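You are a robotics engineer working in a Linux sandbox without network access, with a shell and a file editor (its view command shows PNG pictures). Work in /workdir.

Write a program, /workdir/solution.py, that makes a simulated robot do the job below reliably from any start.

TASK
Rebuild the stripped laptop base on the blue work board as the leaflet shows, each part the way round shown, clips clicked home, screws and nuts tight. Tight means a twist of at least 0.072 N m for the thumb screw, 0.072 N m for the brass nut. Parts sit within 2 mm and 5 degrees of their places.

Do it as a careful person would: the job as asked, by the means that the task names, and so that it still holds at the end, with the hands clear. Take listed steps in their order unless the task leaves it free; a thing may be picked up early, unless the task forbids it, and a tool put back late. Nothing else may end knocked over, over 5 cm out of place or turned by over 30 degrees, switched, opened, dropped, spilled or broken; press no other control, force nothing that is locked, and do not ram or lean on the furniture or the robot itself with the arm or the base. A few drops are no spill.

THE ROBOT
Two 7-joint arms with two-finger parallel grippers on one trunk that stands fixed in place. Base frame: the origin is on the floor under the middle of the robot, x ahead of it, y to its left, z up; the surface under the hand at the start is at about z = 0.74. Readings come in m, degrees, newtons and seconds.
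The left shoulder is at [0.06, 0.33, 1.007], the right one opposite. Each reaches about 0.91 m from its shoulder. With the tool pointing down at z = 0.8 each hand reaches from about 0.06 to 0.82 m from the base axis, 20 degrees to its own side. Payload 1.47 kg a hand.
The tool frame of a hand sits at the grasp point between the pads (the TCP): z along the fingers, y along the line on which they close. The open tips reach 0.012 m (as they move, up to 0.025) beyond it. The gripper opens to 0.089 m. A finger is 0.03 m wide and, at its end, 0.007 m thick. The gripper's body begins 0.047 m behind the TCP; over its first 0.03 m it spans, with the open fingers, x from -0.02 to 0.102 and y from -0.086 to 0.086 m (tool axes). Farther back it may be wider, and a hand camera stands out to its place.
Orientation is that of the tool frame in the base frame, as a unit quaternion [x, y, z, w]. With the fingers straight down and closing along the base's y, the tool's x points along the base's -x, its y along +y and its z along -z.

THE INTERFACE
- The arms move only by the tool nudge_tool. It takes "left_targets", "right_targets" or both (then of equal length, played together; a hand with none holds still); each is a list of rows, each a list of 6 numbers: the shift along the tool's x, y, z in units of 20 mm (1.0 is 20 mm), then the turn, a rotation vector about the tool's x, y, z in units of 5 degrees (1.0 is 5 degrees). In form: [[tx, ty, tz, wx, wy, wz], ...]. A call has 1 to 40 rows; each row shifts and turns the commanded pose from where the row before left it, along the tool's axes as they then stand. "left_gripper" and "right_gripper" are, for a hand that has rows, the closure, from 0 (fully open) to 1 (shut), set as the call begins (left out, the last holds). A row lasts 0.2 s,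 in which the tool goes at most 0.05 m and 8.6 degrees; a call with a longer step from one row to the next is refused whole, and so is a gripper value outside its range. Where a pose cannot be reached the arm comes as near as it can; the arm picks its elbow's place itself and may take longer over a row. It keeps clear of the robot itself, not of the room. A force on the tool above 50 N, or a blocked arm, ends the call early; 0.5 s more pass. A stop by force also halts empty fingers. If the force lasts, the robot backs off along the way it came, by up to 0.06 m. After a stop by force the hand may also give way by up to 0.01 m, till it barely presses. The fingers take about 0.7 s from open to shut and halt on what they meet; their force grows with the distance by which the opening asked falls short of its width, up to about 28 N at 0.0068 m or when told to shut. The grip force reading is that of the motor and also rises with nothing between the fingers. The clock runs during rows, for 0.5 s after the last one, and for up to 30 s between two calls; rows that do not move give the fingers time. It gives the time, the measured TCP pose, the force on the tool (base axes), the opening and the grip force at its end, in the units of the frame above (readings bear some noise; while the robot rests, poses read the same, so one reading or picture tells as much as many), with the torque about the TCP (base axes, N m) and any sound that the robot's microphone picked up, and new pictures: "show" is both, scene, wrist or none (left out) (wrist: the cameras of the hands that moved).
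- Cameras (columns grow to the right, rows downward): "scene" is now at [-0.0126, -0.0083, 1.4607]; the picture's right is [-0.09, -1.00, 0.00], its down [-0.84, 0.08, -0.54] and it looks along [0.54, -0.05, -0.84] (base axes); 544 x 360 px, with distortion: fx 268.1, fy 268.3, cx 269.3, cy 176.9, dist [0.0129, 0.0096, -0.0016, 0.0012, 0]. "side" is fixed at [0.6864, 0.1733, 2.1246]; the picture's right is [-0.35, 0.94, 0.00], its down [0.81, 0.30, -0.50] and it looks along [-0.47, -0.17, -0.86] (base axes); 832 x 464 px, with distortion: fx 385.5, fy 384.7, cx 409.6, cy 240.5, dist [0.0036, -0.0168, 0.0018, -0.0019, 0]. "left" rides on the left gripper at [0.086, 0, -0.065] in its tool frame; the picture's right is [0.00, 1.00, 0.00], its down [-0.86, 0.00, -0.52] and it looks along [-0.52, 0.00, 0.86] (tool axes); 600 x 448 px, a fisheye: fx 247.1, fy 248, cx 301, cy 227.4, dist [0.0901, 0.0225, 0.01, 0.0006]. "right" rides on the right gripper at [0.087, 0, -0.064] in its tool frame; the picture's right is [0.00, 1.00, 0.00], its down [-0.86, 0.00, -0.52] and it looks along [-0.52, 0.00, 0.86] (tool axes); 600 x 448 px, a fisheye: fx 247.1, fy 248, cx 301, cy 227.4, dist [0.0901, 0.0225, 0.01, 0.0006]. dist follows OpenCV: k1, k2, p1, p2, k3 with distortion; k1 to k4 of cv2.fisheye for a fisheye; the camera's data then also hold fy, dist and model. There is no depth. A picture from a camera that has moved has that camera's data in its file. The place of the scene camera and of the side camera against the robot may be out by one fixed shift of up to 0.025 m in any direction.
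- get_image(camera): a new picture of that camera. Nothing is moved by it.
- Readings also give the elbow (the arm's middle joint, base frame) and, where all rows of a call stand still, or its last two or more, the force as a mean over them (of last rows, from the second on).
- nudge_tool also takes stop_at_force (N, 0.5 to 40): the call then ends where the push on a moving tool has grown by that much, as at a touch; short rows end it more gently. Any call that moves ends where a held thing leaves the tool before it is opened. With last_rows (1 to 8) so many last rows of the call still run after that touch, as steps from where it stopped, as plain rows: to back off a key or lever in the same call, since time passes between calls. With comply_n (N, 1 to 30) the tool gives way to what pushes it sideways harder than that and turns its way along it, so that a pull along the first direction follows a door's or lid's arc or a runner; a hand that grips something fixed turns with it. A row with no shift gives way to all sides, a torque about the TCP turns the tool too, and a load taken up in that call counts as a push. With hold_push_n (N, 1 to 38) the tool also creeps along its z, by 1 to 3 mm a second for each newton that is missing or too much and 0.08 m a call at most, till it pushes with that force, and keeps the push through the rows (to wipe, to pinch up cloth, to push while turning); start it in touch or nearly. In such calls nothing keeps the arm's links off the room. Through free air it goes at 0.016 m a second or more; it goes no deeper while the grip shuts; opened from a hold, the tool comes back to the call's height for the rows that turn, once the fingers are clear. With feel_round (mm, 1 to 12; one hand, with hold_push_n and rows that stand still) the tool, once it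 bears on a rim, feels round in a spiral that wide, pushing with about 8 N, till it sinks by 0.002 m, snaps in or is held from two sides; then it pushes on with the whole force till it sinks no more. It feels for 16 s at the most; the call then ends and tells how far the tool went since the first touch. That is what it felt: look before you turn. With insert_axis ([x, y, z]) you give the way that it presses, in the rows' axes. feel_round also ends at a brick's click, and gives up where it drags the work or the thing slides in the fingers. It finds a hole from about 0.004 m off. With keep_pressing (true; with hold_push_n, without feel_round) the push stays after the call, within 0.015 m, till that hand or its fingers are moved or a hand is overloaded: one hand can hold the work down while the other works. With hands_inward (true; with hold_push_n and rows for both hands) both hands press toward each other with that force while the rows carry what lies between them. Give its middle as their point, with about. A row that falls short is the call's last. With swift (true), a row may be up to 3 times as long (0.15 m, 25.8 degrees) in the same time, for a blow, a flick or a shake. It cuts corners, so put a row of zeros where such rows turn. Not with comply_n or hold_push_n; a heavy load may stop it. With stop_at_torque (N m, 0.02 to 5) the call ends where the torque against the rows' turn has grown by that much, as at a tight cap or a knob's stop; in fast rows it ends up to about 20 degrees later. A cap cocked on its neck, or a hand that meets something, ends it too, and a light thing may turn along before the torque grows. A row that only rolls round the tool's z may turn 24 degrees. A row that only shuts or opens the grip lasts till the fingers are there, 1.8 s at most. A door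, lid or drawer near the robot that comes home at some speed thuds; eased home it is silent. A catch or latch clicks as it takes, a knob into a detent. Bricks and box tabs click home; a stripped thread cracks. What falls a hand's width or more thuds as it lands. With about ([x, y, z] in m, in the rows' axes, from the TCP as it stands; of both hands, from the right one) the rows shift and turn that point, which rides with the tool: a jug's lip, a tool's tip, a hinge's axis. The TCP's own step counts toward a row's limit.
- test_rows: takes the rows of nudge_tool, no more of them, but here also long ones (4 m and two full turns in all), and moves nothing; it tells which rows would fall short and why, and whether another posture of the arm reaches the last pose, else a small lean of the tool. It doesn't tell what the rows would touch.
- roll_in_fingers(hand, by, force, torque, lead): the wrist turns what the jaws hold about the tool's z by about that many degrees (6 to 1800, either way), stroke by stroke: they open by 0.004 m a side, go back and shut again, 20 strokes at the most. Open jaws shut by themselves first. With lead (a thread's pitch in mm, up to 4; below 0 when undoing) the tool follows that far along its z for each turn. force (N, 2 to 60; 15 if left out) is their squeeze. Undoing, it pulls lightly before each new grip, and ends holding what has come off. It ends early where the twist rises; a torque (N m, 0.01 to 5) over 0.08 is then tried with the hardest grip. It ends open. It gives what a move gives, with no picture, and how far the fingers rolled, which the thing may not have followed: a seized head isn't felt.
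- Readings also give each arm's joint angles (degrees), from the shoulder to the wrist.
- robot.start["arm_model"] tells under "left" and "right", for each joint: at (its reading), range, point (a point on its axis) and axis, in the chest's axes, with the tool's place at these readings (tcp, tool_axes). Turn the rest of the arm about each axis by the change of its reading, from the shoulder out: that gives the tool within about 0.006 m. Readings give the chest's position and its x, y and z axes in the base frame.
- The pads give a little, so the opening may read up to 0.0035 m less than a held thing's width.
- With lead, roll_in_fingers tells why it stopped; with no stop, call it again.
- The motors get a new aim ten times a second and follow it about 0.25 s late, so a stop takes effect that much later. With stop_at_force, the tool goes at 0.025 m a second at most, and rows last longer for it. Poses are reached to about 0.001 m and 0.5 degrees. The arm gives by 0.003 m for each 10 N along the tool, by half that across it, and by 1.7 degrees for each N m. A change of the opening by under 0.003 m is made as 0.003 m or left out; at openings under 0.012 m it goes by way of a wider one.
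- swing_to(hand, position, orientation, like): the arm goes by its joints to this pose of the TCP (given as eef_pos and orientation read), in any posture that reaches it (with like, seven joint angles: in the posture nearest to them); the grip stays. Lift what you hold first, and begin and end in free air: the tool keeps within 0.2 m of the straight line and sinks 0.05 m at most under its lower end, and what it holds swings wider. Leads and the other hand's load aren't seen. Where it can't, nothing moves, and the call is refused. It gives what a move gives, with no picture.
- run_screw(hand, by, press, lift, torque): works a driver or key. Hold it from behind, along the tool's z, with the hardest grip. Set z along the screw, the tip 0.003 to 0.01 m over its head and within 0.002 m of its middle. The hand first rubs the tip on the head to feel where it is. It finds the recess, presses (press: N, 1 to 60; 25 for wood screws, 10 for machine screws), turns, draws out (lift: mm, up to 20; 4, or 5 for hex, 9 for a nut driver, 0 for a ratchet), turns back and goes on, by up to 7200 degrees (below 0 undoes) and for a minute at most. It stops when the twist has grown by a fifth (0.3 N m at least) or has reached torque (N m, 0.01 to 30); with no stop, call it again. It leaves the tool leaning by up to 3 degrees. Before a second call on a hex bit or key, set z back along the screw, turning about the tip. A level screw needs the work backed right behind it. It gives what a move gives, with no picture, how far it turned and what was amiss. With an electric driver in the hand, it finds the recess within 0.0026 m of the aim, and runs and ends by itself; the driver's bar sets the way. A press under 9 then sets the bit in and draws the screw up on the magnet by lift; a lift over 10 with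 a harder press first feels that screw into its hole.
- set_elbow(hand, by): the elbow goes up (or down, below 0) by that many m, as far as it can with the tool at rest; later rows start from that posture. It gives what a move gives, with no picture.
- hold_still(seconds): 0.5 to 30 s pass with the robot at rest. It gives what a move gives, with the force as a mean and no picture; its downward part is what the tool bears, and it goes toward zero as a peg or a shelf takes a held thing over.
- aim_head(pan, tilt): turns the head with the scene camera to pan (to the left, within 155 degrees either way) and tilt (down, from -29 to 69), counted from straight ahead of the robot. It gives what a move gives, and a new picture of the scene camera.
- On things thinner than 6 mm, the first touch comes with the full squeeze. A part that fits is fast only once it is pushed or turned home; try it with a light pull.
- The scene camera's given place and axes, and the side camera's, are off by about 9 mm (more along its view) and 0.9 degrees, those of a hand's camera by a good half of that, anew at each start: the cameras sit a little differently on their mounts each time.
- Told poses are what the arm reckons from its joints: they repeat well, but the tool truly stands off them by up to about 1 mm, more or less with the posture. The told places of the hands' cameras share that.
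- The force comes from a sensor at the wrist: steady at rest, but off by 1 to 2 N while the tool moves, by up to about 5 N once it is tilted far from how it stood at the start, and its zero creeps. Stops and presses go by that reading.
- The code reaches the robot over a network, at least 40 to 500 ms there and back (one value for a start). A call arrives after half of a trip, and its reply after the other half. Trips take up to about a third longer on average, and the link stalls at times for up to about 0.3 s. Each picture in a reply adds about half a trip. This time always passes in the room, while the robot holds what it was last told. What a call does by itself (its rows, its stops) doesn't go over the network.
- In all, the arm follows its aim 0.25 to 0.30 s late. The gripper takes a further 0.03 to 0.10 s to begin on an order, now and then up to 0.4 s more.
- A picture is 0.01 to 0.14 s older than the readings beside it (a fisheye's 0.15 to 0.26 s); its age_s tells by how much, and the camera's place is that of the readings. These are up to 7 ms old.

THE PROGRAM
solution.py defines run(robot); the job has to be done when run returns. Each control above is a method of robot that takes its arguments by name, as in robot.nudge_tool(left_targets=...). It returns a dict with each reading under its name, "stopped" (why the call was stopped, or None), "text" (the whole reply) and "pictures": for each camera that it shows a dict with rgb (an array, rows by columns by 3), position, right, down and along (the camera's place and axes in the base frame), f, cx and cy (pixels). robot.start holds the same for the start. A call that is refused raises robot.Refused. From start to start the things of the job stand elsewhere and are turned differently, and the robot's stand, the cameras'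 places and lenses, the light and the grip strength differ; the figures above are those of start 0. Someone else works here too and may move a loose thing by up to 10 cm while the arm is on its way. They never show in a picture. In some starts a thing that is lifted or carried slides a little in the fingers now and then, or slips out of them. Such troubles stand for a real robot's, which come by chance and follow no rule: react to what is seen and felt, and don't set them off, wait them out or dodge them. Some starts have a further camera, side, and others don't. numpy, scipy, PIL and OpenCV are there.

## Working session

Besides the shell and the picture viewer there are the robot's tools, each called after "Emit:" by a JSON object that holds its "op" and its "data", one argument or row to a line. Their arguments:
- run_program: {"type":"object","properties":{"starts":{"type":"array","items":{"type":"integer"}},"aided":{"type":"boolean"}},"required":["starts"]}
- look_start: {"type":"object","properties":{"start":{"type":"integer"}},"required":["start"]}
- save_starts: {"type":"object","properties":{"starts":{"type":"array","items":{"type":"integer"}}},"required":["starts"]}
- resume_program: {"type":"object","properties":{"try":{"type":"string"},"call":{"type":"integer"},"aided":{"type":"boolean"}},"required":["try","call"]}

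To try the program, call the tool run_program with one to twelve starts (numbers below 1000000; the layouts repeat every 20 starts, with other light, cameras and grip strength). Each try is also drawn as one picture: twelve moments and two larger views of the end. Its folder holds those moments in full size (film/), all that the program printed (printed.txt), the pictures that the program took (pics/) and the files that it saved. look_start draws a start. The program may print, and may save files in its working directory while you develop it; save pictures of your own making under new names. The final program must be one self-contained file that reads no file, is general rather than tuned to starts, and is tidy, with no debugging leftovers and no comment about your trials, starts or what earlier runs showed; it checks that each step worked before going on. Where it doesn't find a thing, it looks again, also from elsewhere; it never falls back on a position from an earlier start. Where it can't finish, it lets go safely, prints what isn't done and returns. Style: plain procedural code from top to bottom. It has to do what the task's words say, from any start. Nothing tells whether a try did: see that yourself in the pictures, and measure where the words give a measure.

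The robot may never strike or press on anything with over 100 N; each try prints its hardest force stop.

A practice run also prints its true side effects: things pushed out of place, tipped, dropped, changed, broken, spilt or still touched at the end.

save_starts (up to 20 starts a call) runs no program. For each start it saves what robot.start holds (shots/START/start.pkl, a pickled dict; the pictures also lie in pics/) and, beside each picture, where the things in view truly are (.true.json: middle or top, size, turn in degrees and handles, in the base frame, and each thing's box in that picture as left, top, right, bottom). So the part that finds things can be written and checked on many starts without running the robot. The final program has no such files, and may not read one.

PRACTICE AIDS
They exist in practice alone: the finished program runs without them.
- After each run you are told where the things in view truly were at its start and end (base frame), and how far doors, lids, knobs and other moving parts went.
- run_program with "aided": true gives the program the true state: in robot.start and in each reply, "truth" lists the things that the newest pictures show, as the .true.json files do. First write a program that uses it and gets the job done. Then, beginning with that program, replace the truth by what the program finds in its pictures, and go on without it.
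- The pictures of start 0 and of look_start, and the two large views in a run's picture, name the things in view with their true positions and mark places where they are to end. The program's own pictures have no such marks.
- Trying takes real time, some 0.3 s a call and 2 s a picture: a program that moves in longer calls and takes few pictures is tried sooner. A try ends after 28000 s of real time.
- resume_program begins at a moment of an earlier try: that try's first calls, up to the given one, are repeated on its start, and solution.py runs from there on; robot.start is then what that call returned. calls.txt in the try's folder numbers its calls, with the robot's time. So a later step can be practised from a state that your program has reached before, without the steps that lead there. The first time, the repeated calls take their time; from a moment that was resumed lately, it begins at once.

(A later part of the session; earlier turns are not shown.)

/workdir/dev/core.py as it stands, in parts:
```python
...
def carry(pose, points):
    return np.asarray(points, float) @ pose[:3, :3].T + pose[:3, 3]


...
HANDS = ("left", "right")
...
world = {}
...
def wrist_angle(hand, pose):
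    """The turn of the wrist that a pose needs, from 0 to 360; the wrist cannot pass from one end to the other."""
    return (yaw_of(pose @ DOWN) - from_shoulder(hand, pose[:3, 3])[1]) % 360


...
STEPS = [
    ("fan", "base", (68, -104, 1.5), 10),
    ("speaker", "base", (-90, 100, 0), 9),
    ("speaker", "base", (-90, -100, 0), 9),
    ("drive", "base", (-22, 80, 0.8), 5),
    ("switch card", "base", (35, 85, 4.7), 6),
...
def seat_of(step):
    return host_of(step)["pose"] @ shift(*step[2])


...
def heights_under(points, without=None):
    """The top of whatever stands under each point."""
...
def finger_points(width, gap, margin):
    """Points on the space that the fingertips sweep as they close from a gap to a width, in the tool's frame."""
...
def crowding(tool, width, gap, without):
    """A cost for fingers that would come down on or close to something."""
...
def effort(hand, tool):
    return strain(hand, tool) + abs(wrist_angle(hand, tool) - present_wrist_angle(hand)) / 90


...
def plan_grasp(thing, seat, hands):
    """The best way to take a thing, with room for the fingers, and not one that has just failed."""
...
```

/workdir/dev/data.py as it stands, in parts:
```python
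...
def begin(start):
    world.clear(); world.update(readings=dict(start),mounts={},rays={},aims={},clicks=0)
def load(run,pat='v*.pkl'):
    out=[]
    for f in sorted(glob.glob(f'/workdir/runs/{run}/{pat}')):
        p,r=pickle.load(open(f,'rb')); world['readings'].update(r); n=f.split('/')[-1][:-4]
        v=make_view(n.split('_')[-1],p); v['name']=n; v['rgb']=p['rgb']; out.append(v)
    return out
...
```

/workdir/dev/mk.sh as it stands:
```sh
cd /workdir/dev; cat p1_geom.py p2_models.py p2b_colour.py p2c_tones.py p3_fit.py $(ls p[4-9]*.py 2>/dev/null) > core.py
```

```bash
cd /workdir/dev; cat p7_plan.py p8_about.py
```

```text
# ---------------------------------------------------------------- what goes where, and how it is held

# Each part, what it is fitted to, its place there, and how high the guides or pegs stand above its seat.
STEPS = [
    ("fan", "base", (68, -104, 1.5), 10),
    ("speaker", "base", (-90, 100, 0), 9),
    ("speaker", "base", (-90, -100, 0), 9),
    ("drive", "base", (-22, 80, 0.8), 5),
    ("switch card", "base", (35, 85, 4.7), 6),
    ("port card", "base", (-25, 134, 4.7), 6),
    ("jack", "base", (36.3, 138.5, 0), 4.5),
    ("mainboard", "base", (-18, -58, 7), 8),
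    ("screw", "mainboard", (-46, 80, 1.6), 5),
    ("screw", "mainboard", (46, -8, 1.6), 5),
    ("processor", "mainboard", (10, -34, 4.6), 3),
    ("heat sink", "mainboard", (10, -34, 7), 15),
    ("nut", "mainboard", (10, -6, 9), 9),
    ("nut", "mainboard", (10, -62, 9), 9),
    ("memory", "mainboard", (24, 38, 4.6), 3),
    ("memory", "mainboard", (-28, 38, 4.6), 3),
    ("cell", "mainboard", (-32, -59, 3.6), 3),
    ("radio card", "mainboard", (-34, -26, 4.6), 3),
    ("battery", "base", (76, 34, 0), 7),
]

# Grips in the part's frame, the best first: x, y and height of the fingertips, bearing of the closing line, width.
GRIPS = {
    "fan": [(0, 0, 5, 90, 56), (0, 0, 7, 90, 56)],
    "speaker": [(0, y, z, 0, 16) for z in (5.5, 8.5) for y in (0, 7, -7)] + [(0, 0, 9.7, 90, 48)],
    "drive": [(0, 0, 2.5, 90, 54), (0, 0, 4.5, 90, 54)],
    "switch card": [(0, 0, 3.2, 0, 14)],
    "port card": [(0, 4, 2.8, 90, 14)],
    "jack": [(-6, 0, 6, 90, 16), (0, -9, 7.8, 0, 14), (-10, 0, 6, 90, 16)],
    "mainboard": [(10, -34, 9.2, 90, 59)],
    "screw": [(0, 0, 5, angle, 11.6) for angle in range(0, 180, 30)],
    "processor": [(0, 0, 0.2, 0, 35)],
    "heat sink": [(66, -47, -3.5, 90, 10.3)],
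    "nut": [(0, 0, 4, angle, 12.4) for angle in range(0, 180, 30)],
    "memory": [(0, 0, 0.8, 0, 30)],
    "cell": [(0, 0, 1, angle, 20) for angle in range(0, 180, 30)],
    "radio card": [(0, 0, 0, 90, 30)],
    "battery": [(0, 0, 9, 0, 48), (0, 30, 9, 0, 48)],
}

# The turns about its upright axis with which a part fits equally well.
TURNS = {"speaker": (0, 180), **dict.fromkeys(ROUND, range(0, 360, 30))}

# Where the fingertips press a clip-in part home: bearing of the closing line, gap, and height of the part's top.
PRESSES = {
    "fan": (90, 38, 10), "drive": (90, 46, 8), "jack": (0, 0, 13), "processor": (0, 0, 2.7), "memory": (90, 20, 4.2),
    "cell": (0, 0, 3.2), "radio card": (0, 0, 2.9), "battery": (90, 60, 18), "speaker": (90, 30, 13),
}

# How far above the board each part is likely to lie.
RESTS = {"mainboard": 14, "memory": 8, "port card": 8, "switch card": 8, "processor": 8, "radio card": 8, "cell": 8}


def level_of_board():
    return world["base"]["pose"][2, 3] - 3


def on_base(x, y, z):
    return carry(world["base"]["pose"], [x, y, z])


def host_of(step):
    return next(thing for thing in world["things"] if thing["name"] == step[1])


def seat_of(step):
    return host_of(step)["pose"] @ shift(*step[2])


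def solids_of(thing):
    return thing.get("solids") or SHAPES[thing["name"]]


def heights_under(points, without=None):
    """The top of whatever stands under each point."""
    tops = np.full(len(points), level_of_board() - 8)
    eye = points.mean(0) + [0, 0, 1e5]
    for thing in [{"name": "board", "pose": world["base"]["pose"]}] + world["things"]:
        if thing is not without:
            back = inverse(thing["pose"])
            shares = cast(solids_of(thing), carry(back, eye), carry(back, points))[1]
            hit = np.isfinite(shares)
            tops[hit] = np.maximum(tops[hit], eye[2] + shares[hit] * (points[hit, 2] - eye[2]))
    return tops


def finger_points(width, gap, margin):
    """Points on the space that the fingertips sweep as they close from a gap to a width, in the tool's frame."""
    xs = np.linspace(-15 - margin, 15 + margin, 13)
    ys = np.linspace(width / 2 + 1, gap / 2 + 7 + margin, 6)
    tip = tip_length(width)
    points = [(x, y, tip) for x in xs for y in ys] + [(x, y, tip - back) for x in xs[[0, -1]] for y in ys for back in (5, 10, 20, 30)]
    return np.array([(x, side * y, z) for x, y, z in points for side in (1, -1)])


def crowding(tool, width, gap, without):
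    """A cost for fingers that would come down on or close to something."""
    cost = 0.0
    for margin, weight in ((0.5, 30), (2.5, 2)):
        points = carry(tool, finger_points(width, gap, margin))
        depths = heights_under(points, without) + 0.2 - points[:, 2]
        cost += weight * (np.clip(depths.max(), 0, 1) + np.mean(np.clip(depths, 0, 4)))
    return cost


def strain(hand, tool):
    """A cost for a pose at or beyond the limits of an arm, or with the camera near the leaflet."""
    distance = from_shoulder(hand, tool[:3, 3] - 150 * tool[:3, 2] * [1, 1, 0])[0]
    beyond = carry(inverse(world["base"]["pose"]) @ tool, [110, 0, -65])[0] - 200
    return 2 * max(distance - REACH, 0) + 0.02 * max(distance - 600, 0) + 5 * max(abs(wrist_angle(hand, tool) - 180) - 168, 0) + max(beyond, 0)


def effort(hand, tool):
    return strain(hand, tool) + abs(wrist_angle(hand, tool) - present_wrist_angle(hand)) / 90


def grip_pose(grip, flip):
    """The tool's pose in the frame of the part that it holds."""
    x, y, tip, bearing, width = grip
    return shift(x, y, tip + tip_length(width - 1)) @ turn("z", bearing + 90 + flip) @ DOWN


def best_turn(name, hand, seat, held, wrist):
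    """The cost and the turn of the best way for a hand to bring a part on to its seat."""
    ends = {angle: seat @ turn("z", angle) @ held for angle in TURNS.get(name, (0,))}
    return min((strain(hand, end) + abs(wrist_angle(hand, end) - wrist) / 90, angle) for angle, end in ends.items())


def upright_plans(thing, seat, hands):
    """Ways to take a thing from above: to put it on its seat, or else to pass it on to the other hand's side."""
    name = thing["name"]
    for hand, (rank, grip), flip in itertools.product(hands, enumerate(GRIPS[name]), (0, 180)):
        held = grip_pose(grip, flip)
        tool = thing["pose"] @ held
        cost = best_turn(name, hand, seat, held, wrist_angle(hand, tool))[0]
        yield {"hand": hand, "held": held, "width": grip[4], "purpose": "put" if cost < 25 else "pass on",
               "cost": min(cost, 25) + effort(hand, tool) + 0.6 * rank * (name not in ROUND)}


def sideways_plans(thing, seat, hands):
    """Ways to take a fallen thing at the edge of the pads: to tip it upright, or to offer a screw's head to the other hand."""
    name, down = thing["name"], -laid_flat(thing["name"], thing["pose"])[2, :3]
    offered = name == "screw" and down[2] < 0.5
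    tops = [[1, 0, 0], [-1, 0, 0], [0, 1, 0], [0, -1, 0]] if down[2] > 0.5 else [[0, 0, -1 if offered else 1]]
    for hand, top in itertools.product(hands, tops):
        axes = frame([0, 0, 0], down, top)
        corners = corners_of(SHAPES[name][:1], inverse(axes))
        low, high = corners.min(0), corners.max(0)
        width = high[1] - low[1]
        held = axes @ shift(low[0] + 20.2, (low[1] + high[1]) / 2, high[2] - 2.2 - tip_length(width - 1))
        if offered and world.get("shank"):
            width = 2.9
            held = axes @ shift(16.2, 0, high[2] - 2.2 - tip_length(width - 1))
        reaches = strain(other_hand(hand), upright(other_hand(hand), seat[:3, 3], 180)) < 10
        yield {"hand": hand, "held": held, "width": width, "purpose": "tip" if not offered else "offer" if reaches else "pass on",
               "cost": effort(hand, thing["pose"] @ held) + 25 * (offered and not reaches)}


def plan_grasp(thing, seat, hands):
    """The best way to take a thing, with room for the fingers, and not one that has just failed."""
    best = {"cost": np.inf}
    plans = (upright_plans if tilt_of(thing["pose"]) < 45 else sideways_plans)(thing, seat, hands)
    for plan in sorted(plans, key=lambda plan: plan["cost"]):
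        tool = thing["pose"] @ plan["held"]
        for play, extra in ((9, 0), (6, 0.7), (3.5, 2.5)):
            gap = min(plan["width"] + play, FULL_GAP)
            cost = plan["cost"] + extra + sum(3 + 3 * (gap >= failed_gap - 0.5) for failed, failed_gap in thing.get("failed", ()) if close(tool, failed, 2, 15))
            if cost < best["cost"]:
                cost += crowding(tool, plan["width"], gap, thing)
                if cost < best["cost"]:
                    best = {**plan, "tool": tool, "cost": cost, "gap": gap}
    return best


def free_place(thing, hand, seat):
    """A point on the board with room round it for a thing and the hand, within reach of both hands and near a seat."""
    hulls = [cv2.convexHull(corners_of(solids_of(other), other["pose"])[:, :2].astype(np.float32)) for other in world["things"] if other is not thing]

    def cost(point):
        behind = point[:2] - 40 * turn("z", from_shoulder(hand, point)[1])[:2, 0]
        room = min(-cv2.pointPolygonTest(hull, tuple(spot), True) for hull in hulls for spot in (point[:2], behind))
        strains = [strain(h, upright(h, point, 180)) for h in HANDS]
        return (max(40 + SHAPES[thing["name"]][0]["radius"] - room, 0) + strains[HANDS.index(hand)]
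                + min(sum(strains), 15) + 0.03 * math.dist(point, seat[:3, 3]))

    return min((on_base(x, y, -3) for x in range(-165, 101, 15) for y in range(-390, 400, 15)), key=cost)


# ---------------------------------------------------------------- getting about

def within_reach(hand, pose):
    """The pose, drawn back to where the arm reaches with ease and keeps off the leaflet."""
    pose = pose.copy()
    pose[0, 3] = min(pose[0, 3], on_base(110, 0, 0)[0])
    distance, bearing = from_shoulder(hand, pose[:3, 3])
    pose[:2, 3] -= max(distance - 690, 0) * turn("z", bearing)[:2, 0]
    return pose


def overlooking(hand, point, height, wrist=None):
    """A pose from which the hand's camera sees the surroundings of a point."""
    wrist = 180 - 140 * side_of(hand) if wrist is None else wrist
    return within_reach(hand, upright(hand, [*point[:2], level_of_board() + height], wrist) @ shift(-40, 0, 0))


def raised(pose, height=95):
    return shift(0, 0, max(level_of_board() + height - pose[2, 3], 0)) @ pose


def clear_of_things(pose, gap, room, without=None):
    """The pose, raised till the fingertips have some room under them."""
    points = carry(pose, finger_points(0, gap, 5))
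    return shift(0, 0, max((heights_under(points, without) + room - points[:, 2]).max(), 0)) @ pose


def travel(hand, pose, gap=None, rest=2, height=95, stride=45):
    """Goes up, across and down to a pose."""
    now = aim_of(hand)
    stops = [] if close(shift(0, 0, pose[2, 3] - now[2, 3]) @ now, pose, 15, 15) else [raised(now, height), raised(pose, height)]
    stops = [stop for stop, end in zip(stops, (now, pose)) if stop[2, 3] > end[2, 3] + 1]
    return move({hand: stops + [pose]}, None if gap is None else {hand: gap}, stride, rest)


def park(hand):
    pose = overlooking(hand, on_base(-150, 400 * side_of(hand), 0), 170, float(np.clip(present_wrist_angle(hand), 40, 320)))
    if math.dist(tool_pose(hand)[:3, 3], pose[:3, 3]) > 60:
        travel(hand, pose, rest=0)


def take_turn(hand):
    """Clears the way for a hand, and brings its elbow back if that has swung out."""
    park(other_hand(hand))
    if abs(reading(hand, "joint angles")[2]) > 55:
        move({hand: [raised(tool_pose(hand), 155)]})
        ease_posture(hand, upright(hand, tool_pose(hand)[:3, 3], float(np.clip(present_wrist_angle(hand), 20, 340))))


def advance(hand, pose, force, stride=2.0):
    """Goes toward a pose till it meets a force. Returns how far short of the pose it ended."""
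    move({hand: [pose]}, stride=stride, stop_at_force=force)
    return float((pose[:3, 3] - tool_pose(hand)[:3, 3]) @ pose[:3, 2])


def withdraw(hand, distance, rest=1):
    move({hand: [aim_of(hand) @ shift(0, 0, -distance)]}, stride=8, rest=rest)


# ---------------------------------------------------------------- learning where everything is

def find_base(views):
    return max((s for view in views for s in find("base", [view], (500, 0), (250, 400), 745, 3)), key=rating_of, default=None)


def survey_middle(hand):
    views = []
    for x, y in ((-150, 70 * side_of(hand)), (-20, 0)):
        travel(hand, overlooking(hand, on_base(x, y, 0), 145), FULL_GAP)
        views.append(look(hand))
    return views


def survey_ends():
    """Pictures of both ends of the board, taken with both hands at once."""
    views = []
    for x, y in ((-160, 240), (-50, 240), (50, 240), (50, 400), (-50, 400), (-160, 400)):
        move({hand: [overlooking(hand, on_base(x, y * side_of(hand), 0), 145)] for hand in HANDS}, dict.fromkeys(HANDS, FULL_GAP), rest=1)
        views += [look(hand) for hand in HANDS]
    return views


def calibrate(hand):
    """Looks at the bare base from many sides and touches its floor, to learn how the hand's camera sits."""
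    views = survey_middle(hand)
    base = fit(SHAPES["base"], find("base", views[-1:], on_base(0, 0, 0)[:2], (30, 30), level_of_board(), 1)[0]["pose"], views, [9, 9, 9, 0.1, 0.1, 2], (12, 6, 3, 2))[0]
    for wrist in (140, 55, -30):
        move({hand: [upright(hand, carry(base, [-20, -55, 60]), 180 - side_of(hand) * wrist)]}, {hand: 0}, rest=2)
        views.append(look(hand))
    mount, base, agreement = solve_mount(views, base)
    pose = tool_pose(hand)
    pose[:2, 3] = carry(base, [-20, -55, 0])[:2]
    advance(hand, pose @ shift(0, 0, 60), 4)
    rise = tool_pose(hand)[2, 3] - tip_length(0) + 0.3 - carry(base, [-20, -55, 0])[2]
    world["mounts"][hand] = shift(0, 0, -rise) @ mount
    world["base"]["pose"] = shift(0, 0, rise) @ base
    note("calibrated", hand, world["mounts"][hand][:3, 3], world["base"]["pose"][:3, 3], agreement)
    withdraw(hand, 30)
    park(hand)
    set_gap(hand, FULL_GAP)
    return views


def search(name, views, count, centre=None):
    """Adds the likeliest things of a kind to what is known: from near a point, or from all over the board."""
    centre, extent = (on_base(-45, 0, 0), (185, 470)) if centre is None else (centre, (125, 125))
    sightings, found = find(name, views, centre[:2], extent, level_of_board() + RESTS.get(name, 0), 2 + 3 * count), []
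    for _ in range(count):
        best = max(sightings, key=rating_of, default=None)
        if best and best["rating"] > 1.5:
            found.append(best)
            note("found", name, best["pose"], best["rating"])
            explain(name, best["pose"], views, 300)
            sightings = [s for s in sightings if s is not best and (
                math.dist(middle_of(name, s["pose"]), middle_of(name, best["pose"])) > 3 * SHAPES[name][0]["radius"]
                or suitability(name, s["pose"], best_views(name, s["pose"], views, 3)) > 0.3)]
    world["things"] += found
    return found


def pad_under(thing):
    """The pad that a part lies on at first, and that stays behind as an obstacle."""
    corners = 0.7 * SHAPES[thing["name"]][0]["corners"]
    low, high = corners.min(0), corners.max(0)
    return {"name": "support", "pose": thing["pose"].copy(), "solids": [box(low[0], high[0], low[1], high[1], -20, -0.5, "pink")]}


def take_stock():
    start = world["robot"].start["pictures"]
    world["base"] = find_base([make_view(camera, start[camera]) for camera in HANDS])
    world["things"] = [world["base"]]
    world["base"]["pose"] = shift(*world["base"]["pose"][:3, 3]) @ turn("z", yaw_of(world["base"]["pose"]))
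    note("base", world["base"]["pose"][:3, 3], world["base"]["rating"])
    for hand in HANDS:
        ease_posture(hand, overlooking(hand, on_base(-160, 400 * side_of(hand), 0), 200))
    views = [view for hand in HANDS for view in calibrate(hand)[:2]]
    views = [remounted(view, world["mounts"][view["camera"]]) for view in views] + survey_ends()
    for view in views:
        view.pop("usual", None)
    explain("base", world["base"]["pose"], views, 3000)
    for name in ("mainboard", "battery", "drive", "fan", "heat sink", "foam", "memory", "port card", "switch card",
                 "processor", "radio card", "cell", "speaker", "sticker", "nut", "jack", "screw", "pad"):
        for thing in search(name, views, max(1, sum(step[0] == name for step in STEPS))):
            if name in RESTS:
                world["things"].append(pad_under(thing))


def account_for(views, without=None):
    """Marks the known things that lie near enough to matter in the views."""
    for other, view in itertools.product(world["things"], views):
        if other is not without and other["name"] in SHAPES:
            if without is None or math.dist(other["pose"][:2, 3], without["pose"][:2, 3]) < 60 + SHAPES[other["name"]][0]["radius"]:
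                explain(other["name"], other["pose"], [view], 30 if without else 100)
    return views


def look_for(name, point=None):
    """Looks for a missing part round the point where it was last, then everywhere. Returns it, or None."""
    if point is not None:
        hand = min(HANDS, key=lambda hand: from_shoulder(hand, point)[0])
        take_turn(hand)
        views = []
        for offset in ((-50, -60, 0), (-50, 60, 0), (50, 60, 0), (50, -60, 0)):
            travel(hand, overlooking(hand, point + offset, 125, float(np.clip(present_wrist_angle(hand), 40, 320))), FULL_GAP)
            views.append(look(hand))
        found = search(name, account_for(views), 1, point)
        if found:
            return found[0]
    views = []
    for hand in HANDS:
        take_turn(hand)
        views += survey_middle(hand)
    park(hand)
    return next(iter(search(name, account_for(views + survey_ends()), 1)), None)
```

```bash
cd /workdir/dev; cat p9_handle.py; cat data.py
```

```text
# ---------------------------------------------------------------- taking things

def look_at(hand, thing):
    return account_for([look(hand)], thing)[0]


def above(hand, thing, tool):
    """A pose with the camera close over a thing, and the wrist turned as for the given pose of the tool."""
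    point = middle_of(thing["name"], thing["pose"]) if thing["name"] != "heat sink" else carry(thing["pose"], [40, -22, 0])
    height = max(corners_of(SHAPES[thing["name"]], thing["pose"])[:, 2].max(), level_of_board() + 15) + 42
    pose = shift(*point[:2], height) @ turn("z", yaw_of(tool @ DOWN)) @ DOWN
    return clear_of_things(within_reach(hand, pose @ shift(-70, 0, 0)), FULL_GAP, 10)


def look_round(hand, thing):
    """Pictures of a small thing from all sides."""
    views, wrists = [], (35, 130, 230, 325)
    for wrist in wrists if present_wrist_angle(hand) < 180 else wrists[::-1]:
        pose = upright(hand, middle_of(thing["name"], thing["pose"]) + [0, 0, 45], wrist)
        move({hand: [clear_of_things(within_reach(hand, pose), FULL_GAP, 10)]}, rest=2)
        views.append(look_at(hand, thing))
    return views


def approach(thing, seat):
    """Looks closely at a thing till a hand stands right over it, ready to take it. Returns the plan, or None."""
    name, plan = thing["name"], plan_grasp(thing, seat, HANDS)
    hand = plan["hand"]
    take_turn(hand)
    travel(hand, above(hand, thing, plan["tool"]), FULL_GAP)
    views = [look_at(hand, thing)]
    for _ in range(5):
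        sighting = examine(thing, views)
        if sighting["rating"] > 2 and name == "jack" and len(views) == 1 and (sighting["rating"] < 3.5 or tilt_of(sighting["pose"]) > 30):
            views += look_round(hand, thing)
            sighting = examine(thing, views)
        if len(views) > 1 and agreement_with(name, sighting["pose"], views[-1]) < 0.25:
            note("moved?", agreement_with(name, sighting["pose"], views[-1]))
            views = views[-1:]
            sighting = examine(thing, views)
        if sighting["rating"] < 2:
            return None
        thing["pose"] = sighting["pose"]
        plan = plan_grasp(thing, seat, [hand])
        ready = clear_of_things(plan["tool"] @ shift(0, 0, -22), plan["gap"] + 25, 4)
        note("plan", plan["hand"], plan["purpose"], plan["held"], plan["gap"], plan["cost"], agreement_with(name, sighting["pose"], views[-1]))
        if len(views) > 1 and close(ready, tool_pose(hand), 8, 12):
            move({hand: [ready @ shift(0, 0, 3)]}, {hand: plan["gap"]}, stride=4, rest=1)
            return plan
        travel(hand, ready, min(plan["gap"] + 25, FULL_GAP))
        views.append(look_at(hand, thing))
    return None


def holds(plan):
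    return max(plan["width"] - 3, 0.8) < gap_of(plan["hand"]) < plan["width"] + 2


def take(thing, plan):
    """Closes the hand on a thing, and notes how the thing sits in it."""
    hand = plan["hand"]
    short = advance(hand, plan["tool"], 4, 4)
    note("down", short, (inverse(plan["tool"]) @ tool_pose(hand))[:3, 3], gap_of(hand), reading(hand, "force"))
    if short < 1.5:
        set_gap(hand, max(plan["width"] - 8, 0))
        error = inverse(tool_pose(hand)) @ plan["tool"]
        note("shut", error, gap_of(hand), reading(hand, "force"), reading(hand, "grasp_force"))
        if holds(plan):
            plan["grip"] = shift(error[0, 3], 0, error[2, 3]) @ turn("y", rotation_of(error)[1]) @ inverse(plan["held"])
            plan["seen"] = seen_in_hand(thing, plan["grip"], look(hand))[0]
            return True
        set_gap(hand, plan["gap"])
    thing.setdefault("failed", []).append((plan["tool"], plan["gap"]))
    withdraw(hand, 30)
    return False


def seen_in_hand(thing, grip, view):
    """The pose in the tool's frame at which a view shows a held thing, and how well it agrees."""
    pose, agreement = fit(SHAPES[thing["name"]], view["tool"] @ grip, [view], [2, 0.5, 1.5, 1, 3, 1], (6, 3, 2, 1.5), view["tool"])
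    note("in hand", (inverse(view["tool"]) @ pose - grip)[:3, 3], rotation_of(inverse(view["tool"]) @ pose @ inverse(grip)), agreement)
    return inverse(view["tool"]) @ pose, agreement


def bring(thing, plan, pose):
    """Carries a held thing to a pose of the tool. Tells whether it is still in the hand."""
    hand = plan["hand"]
    depth = tool_pose(hand)[2, 3] - corners_of(SHAPES[thing["name"]], tool_pose(hand) @ plan["grip"])[:, 2].min()
    travel(hand, pose, height=65 + depth, stride=30)
    thing["pose"] = tool_pose(hand) @ plan["grip"]
    if not holds(plan):
        thing["pose"][2, 3] = level_of_board()
    return holds(plan)


def release(plan):
    set_gap(plan["hand"], plan["width"] + 4.5)
    withdraw(plan["hand"], 24, 2)


def lay_down(thing, plan, seat):
    """Lays a held thing on a free part of the board; with the hand leaning far over, it topples upright."""
    name, hand = thing["name"], plan["hand"]
    place = free_place(thing, hand, seat)
    pose = upright(hand, place, 180) @ turn("y", 65 if plan["purpose"] == "tip" else 0)
    lying = pose @ plan["grip"]
    pose = shift(*(place - middle_of(name, lying))[:2], place[2] + 0.7 - corners_of(SHAPES[name], lying)[:, 2].min()) @ pose
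    withdraw(hand, 12)
    if bring(thing, plan, shift(0, 0, 20) @ pose):
        advance(hand, pose, 4, 4)
        note("laid", (tool_pose(hand) - pose)[:3, 3], reading(hand, "force"))
        thing["pose"] = laid_flat(name, tool_pose(hand) @ plan["grip"])
        thing["pose"][2, 3] += place[2] - corners_of(SHAPES[name], thing["pose"])[:, 2].min()
        release(plan)


def hand_over(thing, plan):
    """Lets the other hand take a held screw by its head, from along its axis. Returns that hand's plan, or None."""
    giver, taker = plan["hand"], other_hand(plan["hand"])
    withdraw(giver, 12)
    if not bring(thing, plan, shift(430, 0, level_of_board() + 125) @ turn("z", -90 * side_of(giver)) @ DOWN @ turn("y", -45)):
        return None
    grip, views = GRIPS["screw"][0], []
    for x, z in ((-70, -35), (0, -22)):
        thing["pose"] = frame(thing["pose"][:3, 3], thing["pose"][:3, 2], [1, 0, 0])
        held = grip_pose(grip, 90)
        travel(taker, thing["pose"] @ held @ shift(x, 0, z), 45)
        views.append(look(taker))
        thing["pose"], agreement = fit(SHAPES["screw"], thing["pose"], views, [3, 3, 3, 1, 1, 0.01], (9, 5, 3, 1.5), thing["pose"],
                                       [(fingers(gap_of(giver), 0.6), tool_pose(giver))])
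        note("offered", (thing["pose"] - tool_pose(giver) @ plan["grip"])[:3, 3], agreement, inverse(thing["pose"] @ held) @ tool_pose(taker))
    held = grip_pose((0, 0, 4 if world.get("shank") else 6.2, *grip[3:]), 90)
    new = {"hand": taker, "held": held, "tool": thing["pose"] @ held, "width": grip[4], "gap": grip[4] + 8, "purpose": "put"}
    move({taker: [new["tool"] @ shift(0, 0, -15)]}, {taker: new["gap"]}, stride=4, rest=1)
    if take(thing, new):
        look(giver)
        set_gap(giver, 22)
        move({giver: [aim_of(giver) @ shift(30, 0, -10)]}, stride=10)
        park(giver)
        return new
    park(taker)
    lay_down(thing, plan, thing["pose"])
    return None


# ---------------------------------------------------------------- fitting parts

def refit_host(step, views, extra=()):
    """Fits the base or the mainboard to views from near a seat, and lets all that is fitted follow."""
    host = host_of(step)
    blockers = [(SHAPES[t["name"]], t["pose"]) for t in world["things"] if t.get("fitted") and t is not host and t["name"] != "base"]
    pose, agreement = fit(SHAPES[host["name"]], host["pose"], views, [2, 2, 0.6, 0.15, 0.15, 0.6], (6, 3, 2, 1.5), blockers=blockers + list(extra))
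    note("host", host["name"], (pose @ shift(*step[2]))[:3, 3] - seat_of(step)[:3, 3], rotation_of(inverse(host["pose"]) @ pose), agreement)
    if agreement > 0.3:
        change = pose @ inverse(host["pose"])
        for thing in world["things"]:
            if thing.get("fitted") or thing is world["base"]:
                thing["pose"] = change @ thing["pose"]


def put(thing, step, plan):
    name, hand, entry = thing["name"], plan["hand"], step[3]
    wrist = 300 if name in ("screw", "nut") else present_wrist_angle(hand)
    turned = turn("z", best_turn(name, hand, seat_of(step), inverse(plan["grip"]), wrist)[1])
    if name == "cell":
        turned = turn("z", best_turn("speaker", hand, seat_of(step) @ turn("z", 45 - yaw_of(inverse(plan["grip"]) @ DOWN)), inverse(plan["grip"]), wrist)[1] + 45 - yaw_of(inverse(plan["grip"]) @ DOWN))

    def goal(height):
        return shift(0, 0, height) @ seat_of(step) @ turned @ inverse(plan["grip"])

    withdraw(hand, 12)
    views, blockers = [], []
    for pose in (within_reach(hand, goal(entry + 32) @ shift(-55, 0, 0)), goal(entry + 7)):
        if views:
            move({hand: [goal(entry + 32), pose]}, stride=30, rest=2)
        elif not bring(thing, plan, pose):
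            return False
        views.append(look(hand))
        views[-1]["blockers"].append((SHAPES[name], views[-1]["tool"] @ plan["grip"]))
    seen, agreement = seen_in_hand(thing, plan["grip"], {**views[-1], "blockers": views[-1]["blockers"][:1]})
    slip = seen @ inverse(plan["seen"])
    note("slip", (seen - plan["seen"])[:3, 3], rotation_of(slip), gap_of(hand))
    if name in ("mainboard", "heat sink"):
        plan["grip"] = seen
    elif not close(seen, plan["seen"], 0.8, 2):
        plan["grip"] = slip @ plan["grip"]
    refit_host(step, views)
    move({hand: [goal(entry + 2)]}, stride=4)
    where = lambda: inverse(seat_of(step) @ turned) @ tool_pose(hand) @ plan["grip"]
    note("hover", where())
    advance(hand, goal(-5), 4, 1.5)
    note("touch", where(), reading(hand, "force"), reading(hand, "moment"))
    thing["pose"] = tool_pose(hand) @ plan["grip"]
    plan["turned"] = turned
    return finish(thing, step, plan, where)


def finish(thing, step, plan, where):
    name, hand, clicks = thing["name"], plan["hand"], world["clicks"]
    if name in ("screw", "nut"):
        return try_thread(thing, step, plan, where)
    if where()[2, 3] > 3 and name not in ("radio card", "processor", "cell", "heat sink"):
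        look(hand)
        reply = ask("nudge_tool", **{f"{hand}_targets": [STILL] * 3}, hold_push_n=10, feel_round=2.5)
        note("felt", where(), reading(hand, "force"))
        ask("nudge_tool", **{f"{hand}_targets": [STILL] * 3}, hold_push_n=1)
        note("eased", where(), reading(hand, "force"))
    if name not in ("radio card", "processor", "cell", "heat sink", "mainboard"):
        advance(hand, aim_of(hand) @ shift(0, 0, 16), 32, 1.5)
        note("pushed", where(), reading(hand, "force"), gap_of(hand))
    look(hand)
    set_gap(hand, plan["width"] + 4.5)
    note("opened", where(), reading(hand, "force"))
    withdraw(hand, 24, 2)
    thing.update(pose=seat_of(step) @ plan["turned"])
    error = check(thing, step, plan)
    if name in PRESSES and world["clicks"] == clicks and math.hypot(*error[:2, 3]) < 2.5:
        bearing, gap, top = PRESSES[name]
        poses = [thing["pose"] @ shift(0, 0, top + tip_length(gap)) @ turn("z", bearing + 90 + flip) @ DOWN for flip in (0, 180)]
        pose = min(poses, key=lambda pose: effort(hand, pose))
        travel(hand, pose @ shift(0, 0, -12), gap, 3)
        for force in (4, 30, 40):
            if world["clicks"] == clicks:
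                advance(hand, aim_of(hand) @ shift(0, 0, 22), force, 1.5)
                note("press", force, (tool_pose(hand) - pose)[:3, 3], reading(hand, "force"))
                move({hand: [aim_of(hand) @ shift(0, 0, -2)]}, stride=2)
        withdraw(hand, 24, 2)
        check(thing, step, plan)
    thing["fitted"] = True
    return True


def check(thing, step, plan):
    name, hand = thing["name"], plan["hand"]
    views = [look(hand)]
    travel(hand, above(hand, thing, tool_pose(hand)), FULL_GAP)
    views.append(look(hand))
    refit_host(step, views, [(SHAPES[name], thing["pose"])])
    seen, agreement = fit(SHAPES[name], seat_of(step) @ plan["turned"], views, [2, 2, 2, 2, 2, 3], (8, 4, 2, 1.5))
    error = inverse(seat_of(step)) @ seen @ inverse(plan["turned"])
    note("CHECK", name, error, agreement, true_place(name, seen))
    thing["pose"] = seen if name in ("mainboard", "heat sink") else seat_of(step) @ plan["turned"]
    return error


def try_thread(thing, step, plan, where):
    name, hand = thing["name"], plan["hand"]
    look(hand)
    reply = ask("nudge_tool", **{f"{hand}_targets": [STILL] * 3}, hold_push_n=6, feel_round=2)
    note("felt", where(), reading(hand, "force"))
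    look(hand)
    for _ in range(2):
        ask("nudge_tool", **{f"{hand}_targets": [[0, 0, 0, 0, 0, 3]] * 7}, hold_push_n=4)
        note("turned", where(), reading(hand, "force"), reading(hand, "moment"))
    ask("nudge_tool", **{f"{hand}_targets": [STILL] * 3}, hold_push_n=1)
    note("eased", where(), reading(hand, "force"))
    look(hand)
    set_gap(hand, plan["width"] + 6)
    note("opened", where(), reading(hand, "force"))
    for attempt in range(4):
        withdraw(hand, 24, 2)
        pose = shift(*(seat_of(step) @ shift(0, 0, 10))[:3, 3]) @ turn("z", yaw_of(tool_pose(hand) @ DOWN)) @ DOWN @ shift(0, 0, -tip_length(0))
        look(hand)
        move({hand: [pose @ shift(0, 0, -14)]}, {hand: 0}, rest=4)
        top = advance(hand, pose @ shift(0, 0, 3), 3, 1.5) - 3
        note("TOP", top, true_place(name, seat_of(step)))
        if attempt == 3 or attempt and "twist" in reply["text"] and top < 1: break
        move({hand: [pose @ shift(0, 0, -top - 5)]})
        set_gap(hand, plan["width"] + 8)
        depth = 4 if name == "nut" else min(top + 2.5, 4.5)
        note("grip depth", depth, advance(hand, pose @ shift(0, 0, -top + depth - 0.7), 4))
        reply = ask("roll_in_fingers", hand=hand, by=720, force=25, torque=0.1, lead=0.5)
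        note("rolled", (tool_pose(hand) - pose)[:3, 3], gap_of(hand), reading(hand, "force"))
    withdraw(hand, 24, 2)
    thing.update(pose=seat_of(step), fitted=True)
    return True


def do_step(step):
    """Finds a part and fits it, beginning anew from wherever it lies if something goes wrong."""
    name = step[0]
    loose = [thing for thing in world["things"] if thing["name"] == name and not thing.get("fitted")]
    thing = min(loose, key=lambda thing: math.dist(thing["pose"][:2, 3], seat_of(step)[:2, 3]), default=None)
    for _ in range(5):
        thing = thing or look_for(name)
        plan = thing and approach(thing, seat_of(step))
        if thing and not plan:
            world["things"] = [other for other in world["things"] if other is not thing]
            thing = look_for(name, middle_of(name, thing["pose"]))
        elif thing and take(thing, plan):
            if plan["purpose"] == "offer":
                plan = hand_over(thing, plan)
            if plan and plan["purpose"] != "put":
                lay_down(thing, plan, seat_of(step))
            elif plan and put(thing, step, plan):
                return True
    return False


import sys,glob,pickle,time,json,re; sys.path.insert(0,'/workdir/dev')
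import core
from core import *
import view as V
np.set_printoptions(precision=2,suppress=True,linewidth=170)
O={0:(0,0),1:(-50,100),11:(-50,100),2:(100,50),3:(100,200),4:(-50,150),5:(50,150),8:(50,150),12:(50,150),6:(0,200),18:(0,200),7:(100,150),9:(50,50),10:(100,100),15:(100,100),17:(100,100),13:(-50,0),14:(50,100),16:(100,0),19:(0,50)}
def true_base(s): return shift(490+O[s%20][0],-80+O[s%20][1],751)
def begin(start):
    world.clear(); world.update(readings=dict(start),mounts={},rays={},aims={},clicks=0)
def load(run,pat='v*.pkl'):
    out=[]
    for f in sorted(glob.glob(f'/workdir/runs/{run}/{pat}')):
        p,r=pickle.load(open(f,'rb')); world['readings'].update(r); n=f.split('/')[-1][:-4]
        v=make_view(n.split('_')[-1],p); v['name']=n; v['rgb']=p['rgb']; out.append(v)
    return out
def overlay(view,items,c,size,N=300,g=0.75):
    p=dict(view,rgb=view['picture'].astype(np.uint8),position=view['pose'][:3,3]/1000,right=view['pose'][:3,0],down=view['pose'][:3,1],along=view['pose'][:3,2])
    c=np.array(c)/1000; size/=1000
    im=V.fv(p,c,size,size/N,g); o,ex,ey,n=V.facing(p,c,size,size/N); d=c-p['position']; d/=np.linalg.norm(d)
    for solids,pose in items:
        pts=carry(pose,outline(solids,pose,view)[0])/1000
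        r=pts-p['position']; q=p['position']+r*((c-p['position'])@d/(r@d))[:,None]-o
        for u,v in zip(q@ex/(ex@ex),q@ey/(ey@ey)):
            if 0<=u<n-1 and 0<=v<n-1: im[int(v+.5),int(u+.5)]=(255,0,255)
    return im
NAMES={'laptop speaker':'speaker','red port card':'port card','orange switch card':'switch card','laptop mainboard':'mainboard','socket processor':'processor','laptop heat sink':'heat sink','laptop fan':'fan','power jack':'jack','small drive':'drive','thumb screw':'screw','brass nut':'nut','laptop memory':'memory','radio card':'radio card','clock cell':'cell','long battery':'battery'}
def truth(s):
    out=[]
    for f in glob.glob(f'/workdir/shots/{s%20}/pics/*.true.json'):
        for t in json.load(open(f))['things']:
            n=[v for k,v in NAMES.items() if k in t['name'] or t['name'].endswith(v)]
            if n and not any(o[0]==n[0] and math.dist(o[1],np.array(t['centre'])*1000)<3 for o in out): out.append((n[0],np.array(t['centre'])*1000,t.get('yaw'),t.get('tilt')))
    return out
def box_middle(name,pose):
    c=corners_of(SHAPES[name]); return carry(pose,(c.min(0)+c.max(0))/2)
def survey008(s):
    M=pickle.load(open('/workdir/dev/mounts008.pkl','rb')); run=f'008_start{s}'; begin(pickle.load(open(f'/workdir/runs/{run}/start.pkl','rb')))
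    for h in HANDS: world['mounts'][h]=M[s,h][0]
    return load(run),M[s,'left'][1]
def pic(run,n):
    k=pickle.load(open(f'/workdir/runs/{run}/p{n:03d}.pkl','rb')); rgb=cv2.imdecode(k['png'],1)
    v=dict(k,picture=rgb.astype(np.float32),rgb=rgb,name=f'p{n}'); v['tones']=tones_of(v['picture'])
    world.setdefault('rays',{})
    if v['camera'] not in world['rays']: world['rays'][v['camera']]=lines_of_sight(v)
    return v
def raw(run,ns,cols=2,scale=1.0,g=0.75,crop=None):
    ims=[]
    for n in ns:
        r,n=(n if isinstance(n,tuple) else (run,n))
        im=V.gam(pic(r,n)['rgb'],g)
        if crop: im=im[crop[1]:crop[3],crop[0]:crop[2]]
        im=cv2.resize(im,None,fx=scale,fy=scale,interpolation=cv2.INTER_CUBIC); cv2.putText(im,f'{r} p{n}',(5,15),0,0.5,(255,255,0)); ims.append(im)
    V.sheet(ims,cols)
```

```bash
cd /workdir/dev; sh mk.sh; cat > t.py <<'E'
from data import *
for L in (0,3,6,19):
    st=pickle.load(open(f'/workdir/runs/009_start{L}/state_stock.pkl','rb'))
    start=pickle.load(open(f'/workdir/shots/{L}/start.pkl','rb'))
    begin(start); world.update({k:v for k,v in st.items() if k not in('dev','arm_model')}); world['aims']={}
    mb=[t for t in world['things'] if t['name']=='mainboard'][0]; mb['pose']=seat_of(STEPS[7])
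    for t in world['things']:
        if t['name']=='screw':
          for sh in (0,1):
            world['shank']=sh
            p=plan_grasp(t,seat_of(STEPS[8]),HANDS)
            tool=p['tool']; pts=carry(tool,finger_points(p['width'],p['gap'],0.5))
            d=heights_under(pts,t)+0.2-pts[:,2]
            print(L,sh,t['pose'][:3,3],t['pose'][:3,2],p['hand'],p['purpose'],round(p['cost'],1),p['gap'],round(effort(p['hand'],tool),1),round(crowding(tool,p['width'],p['gap'],t),1),d.max().round(2),pts[d.argmax()], round(wrist_angle(p['hand'],tool)))
E
python t.py
```

```text
0 0 [487.34 360.26 752.74] [ 0.58 -0.82  0.01] left offer 38.1 20.66644970360028 3.0 35.2 11.61 [458.   370.98 748.78] 300
0 1 [487.34 360.26 752.74] [ 0.58 -0.82  0.01] left offer 37.5 8.9 2.9 33.8 11.67 [459.36 379.27 748.67] 299
0 0 [ 323.6  -489.24  754.84] [0.12 0.99 0.05] right offer 77.5 20.666195769217424 1.2 76.3 6.93 [ 341.95 -485.87  751.47] 116
0 1 [ 323.6  -489.24  754.84] [0.12 0.99 0.05] right offer 84.6 11.9 1.2 83.4 6.83 [ 336.9  -491.31  751.1 ] 117
3 0 [440.68 472.01 752.96] [-0.74 -0.67  0.07] left offer 62.5 20.666253777323845 2.1 60.4 5.09 [454.29 460.28 749.13] 201
3 1 [440.68 472.01 752.96] [-0.74 -0.67  0.07] left offer 68.1 11.9 2.1 66.0 3.05 [472.93 483.14 747.  ] 201
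3 0 [458.67 539.99 752.36] [0.94 0.32 0.1 ] left offer 97.4 20.666287061701567 17.1 80.3 3.82 [429.06 548.8  746.2 ] 351
3 1 [458.67 539.99 752.36] [0.94 0.32 0.1 ] left offer 107.2 11.9 16.5 90.7 4.36 [424.82 542.73 745.57] 351
6 0 [406.32 505.73 753.23] [-0.95  0.31  0.08] left offer 72.6 17.666430335411995 2.3 69.6 10.72 [425.42 482.43 747.49] 136
6 1 [406.32 505.73 753.23] [-0.95  0.31  0.08] left offer 84.1 11.9 2.3 81.8 4.27 [440.23 508.95 746.96] 137
6 0 [364.59 547.9  754.6 ] [-0.54  0.84  0.02] left offer 3.0 20.66645654259502 2.8 0.2 -0.02 [393.39 535.84 750.45] 88
6 1 [364.59 547.9  754.6 ] [-0.54  0.84  0.02] left offer 4.7 8.9 2.8 1.2 0.03 [391.64 527.62 750.3 ] 89
19 0 [462.33 259.1  754.15] [0.99 0.12 0.03] left offer 9.7 20.666394583779244 0.1 9.6 0.27 [434.78 273.69 749.67] 17
19 1 [462.33 259.1  754.15] [0.99 0.12 0.03] left offer 15.3 11.9 0.1 15.2 0.41 [429.37 268.6  749.43] 18
19 0 [295.32  34.45 753.64] [-0.86  0.51  0.04] left offer 1.9 20.66640993930121 1.9 0.0 -1.98 [326.4   36.58 749.01] 200
19 1 [295.32  34.45 753.64] [-0.86  0.51  0.04] left offer 36.5 11.9 1.9 34.7 9.41 [323.61  20.31 748.75] 200
```

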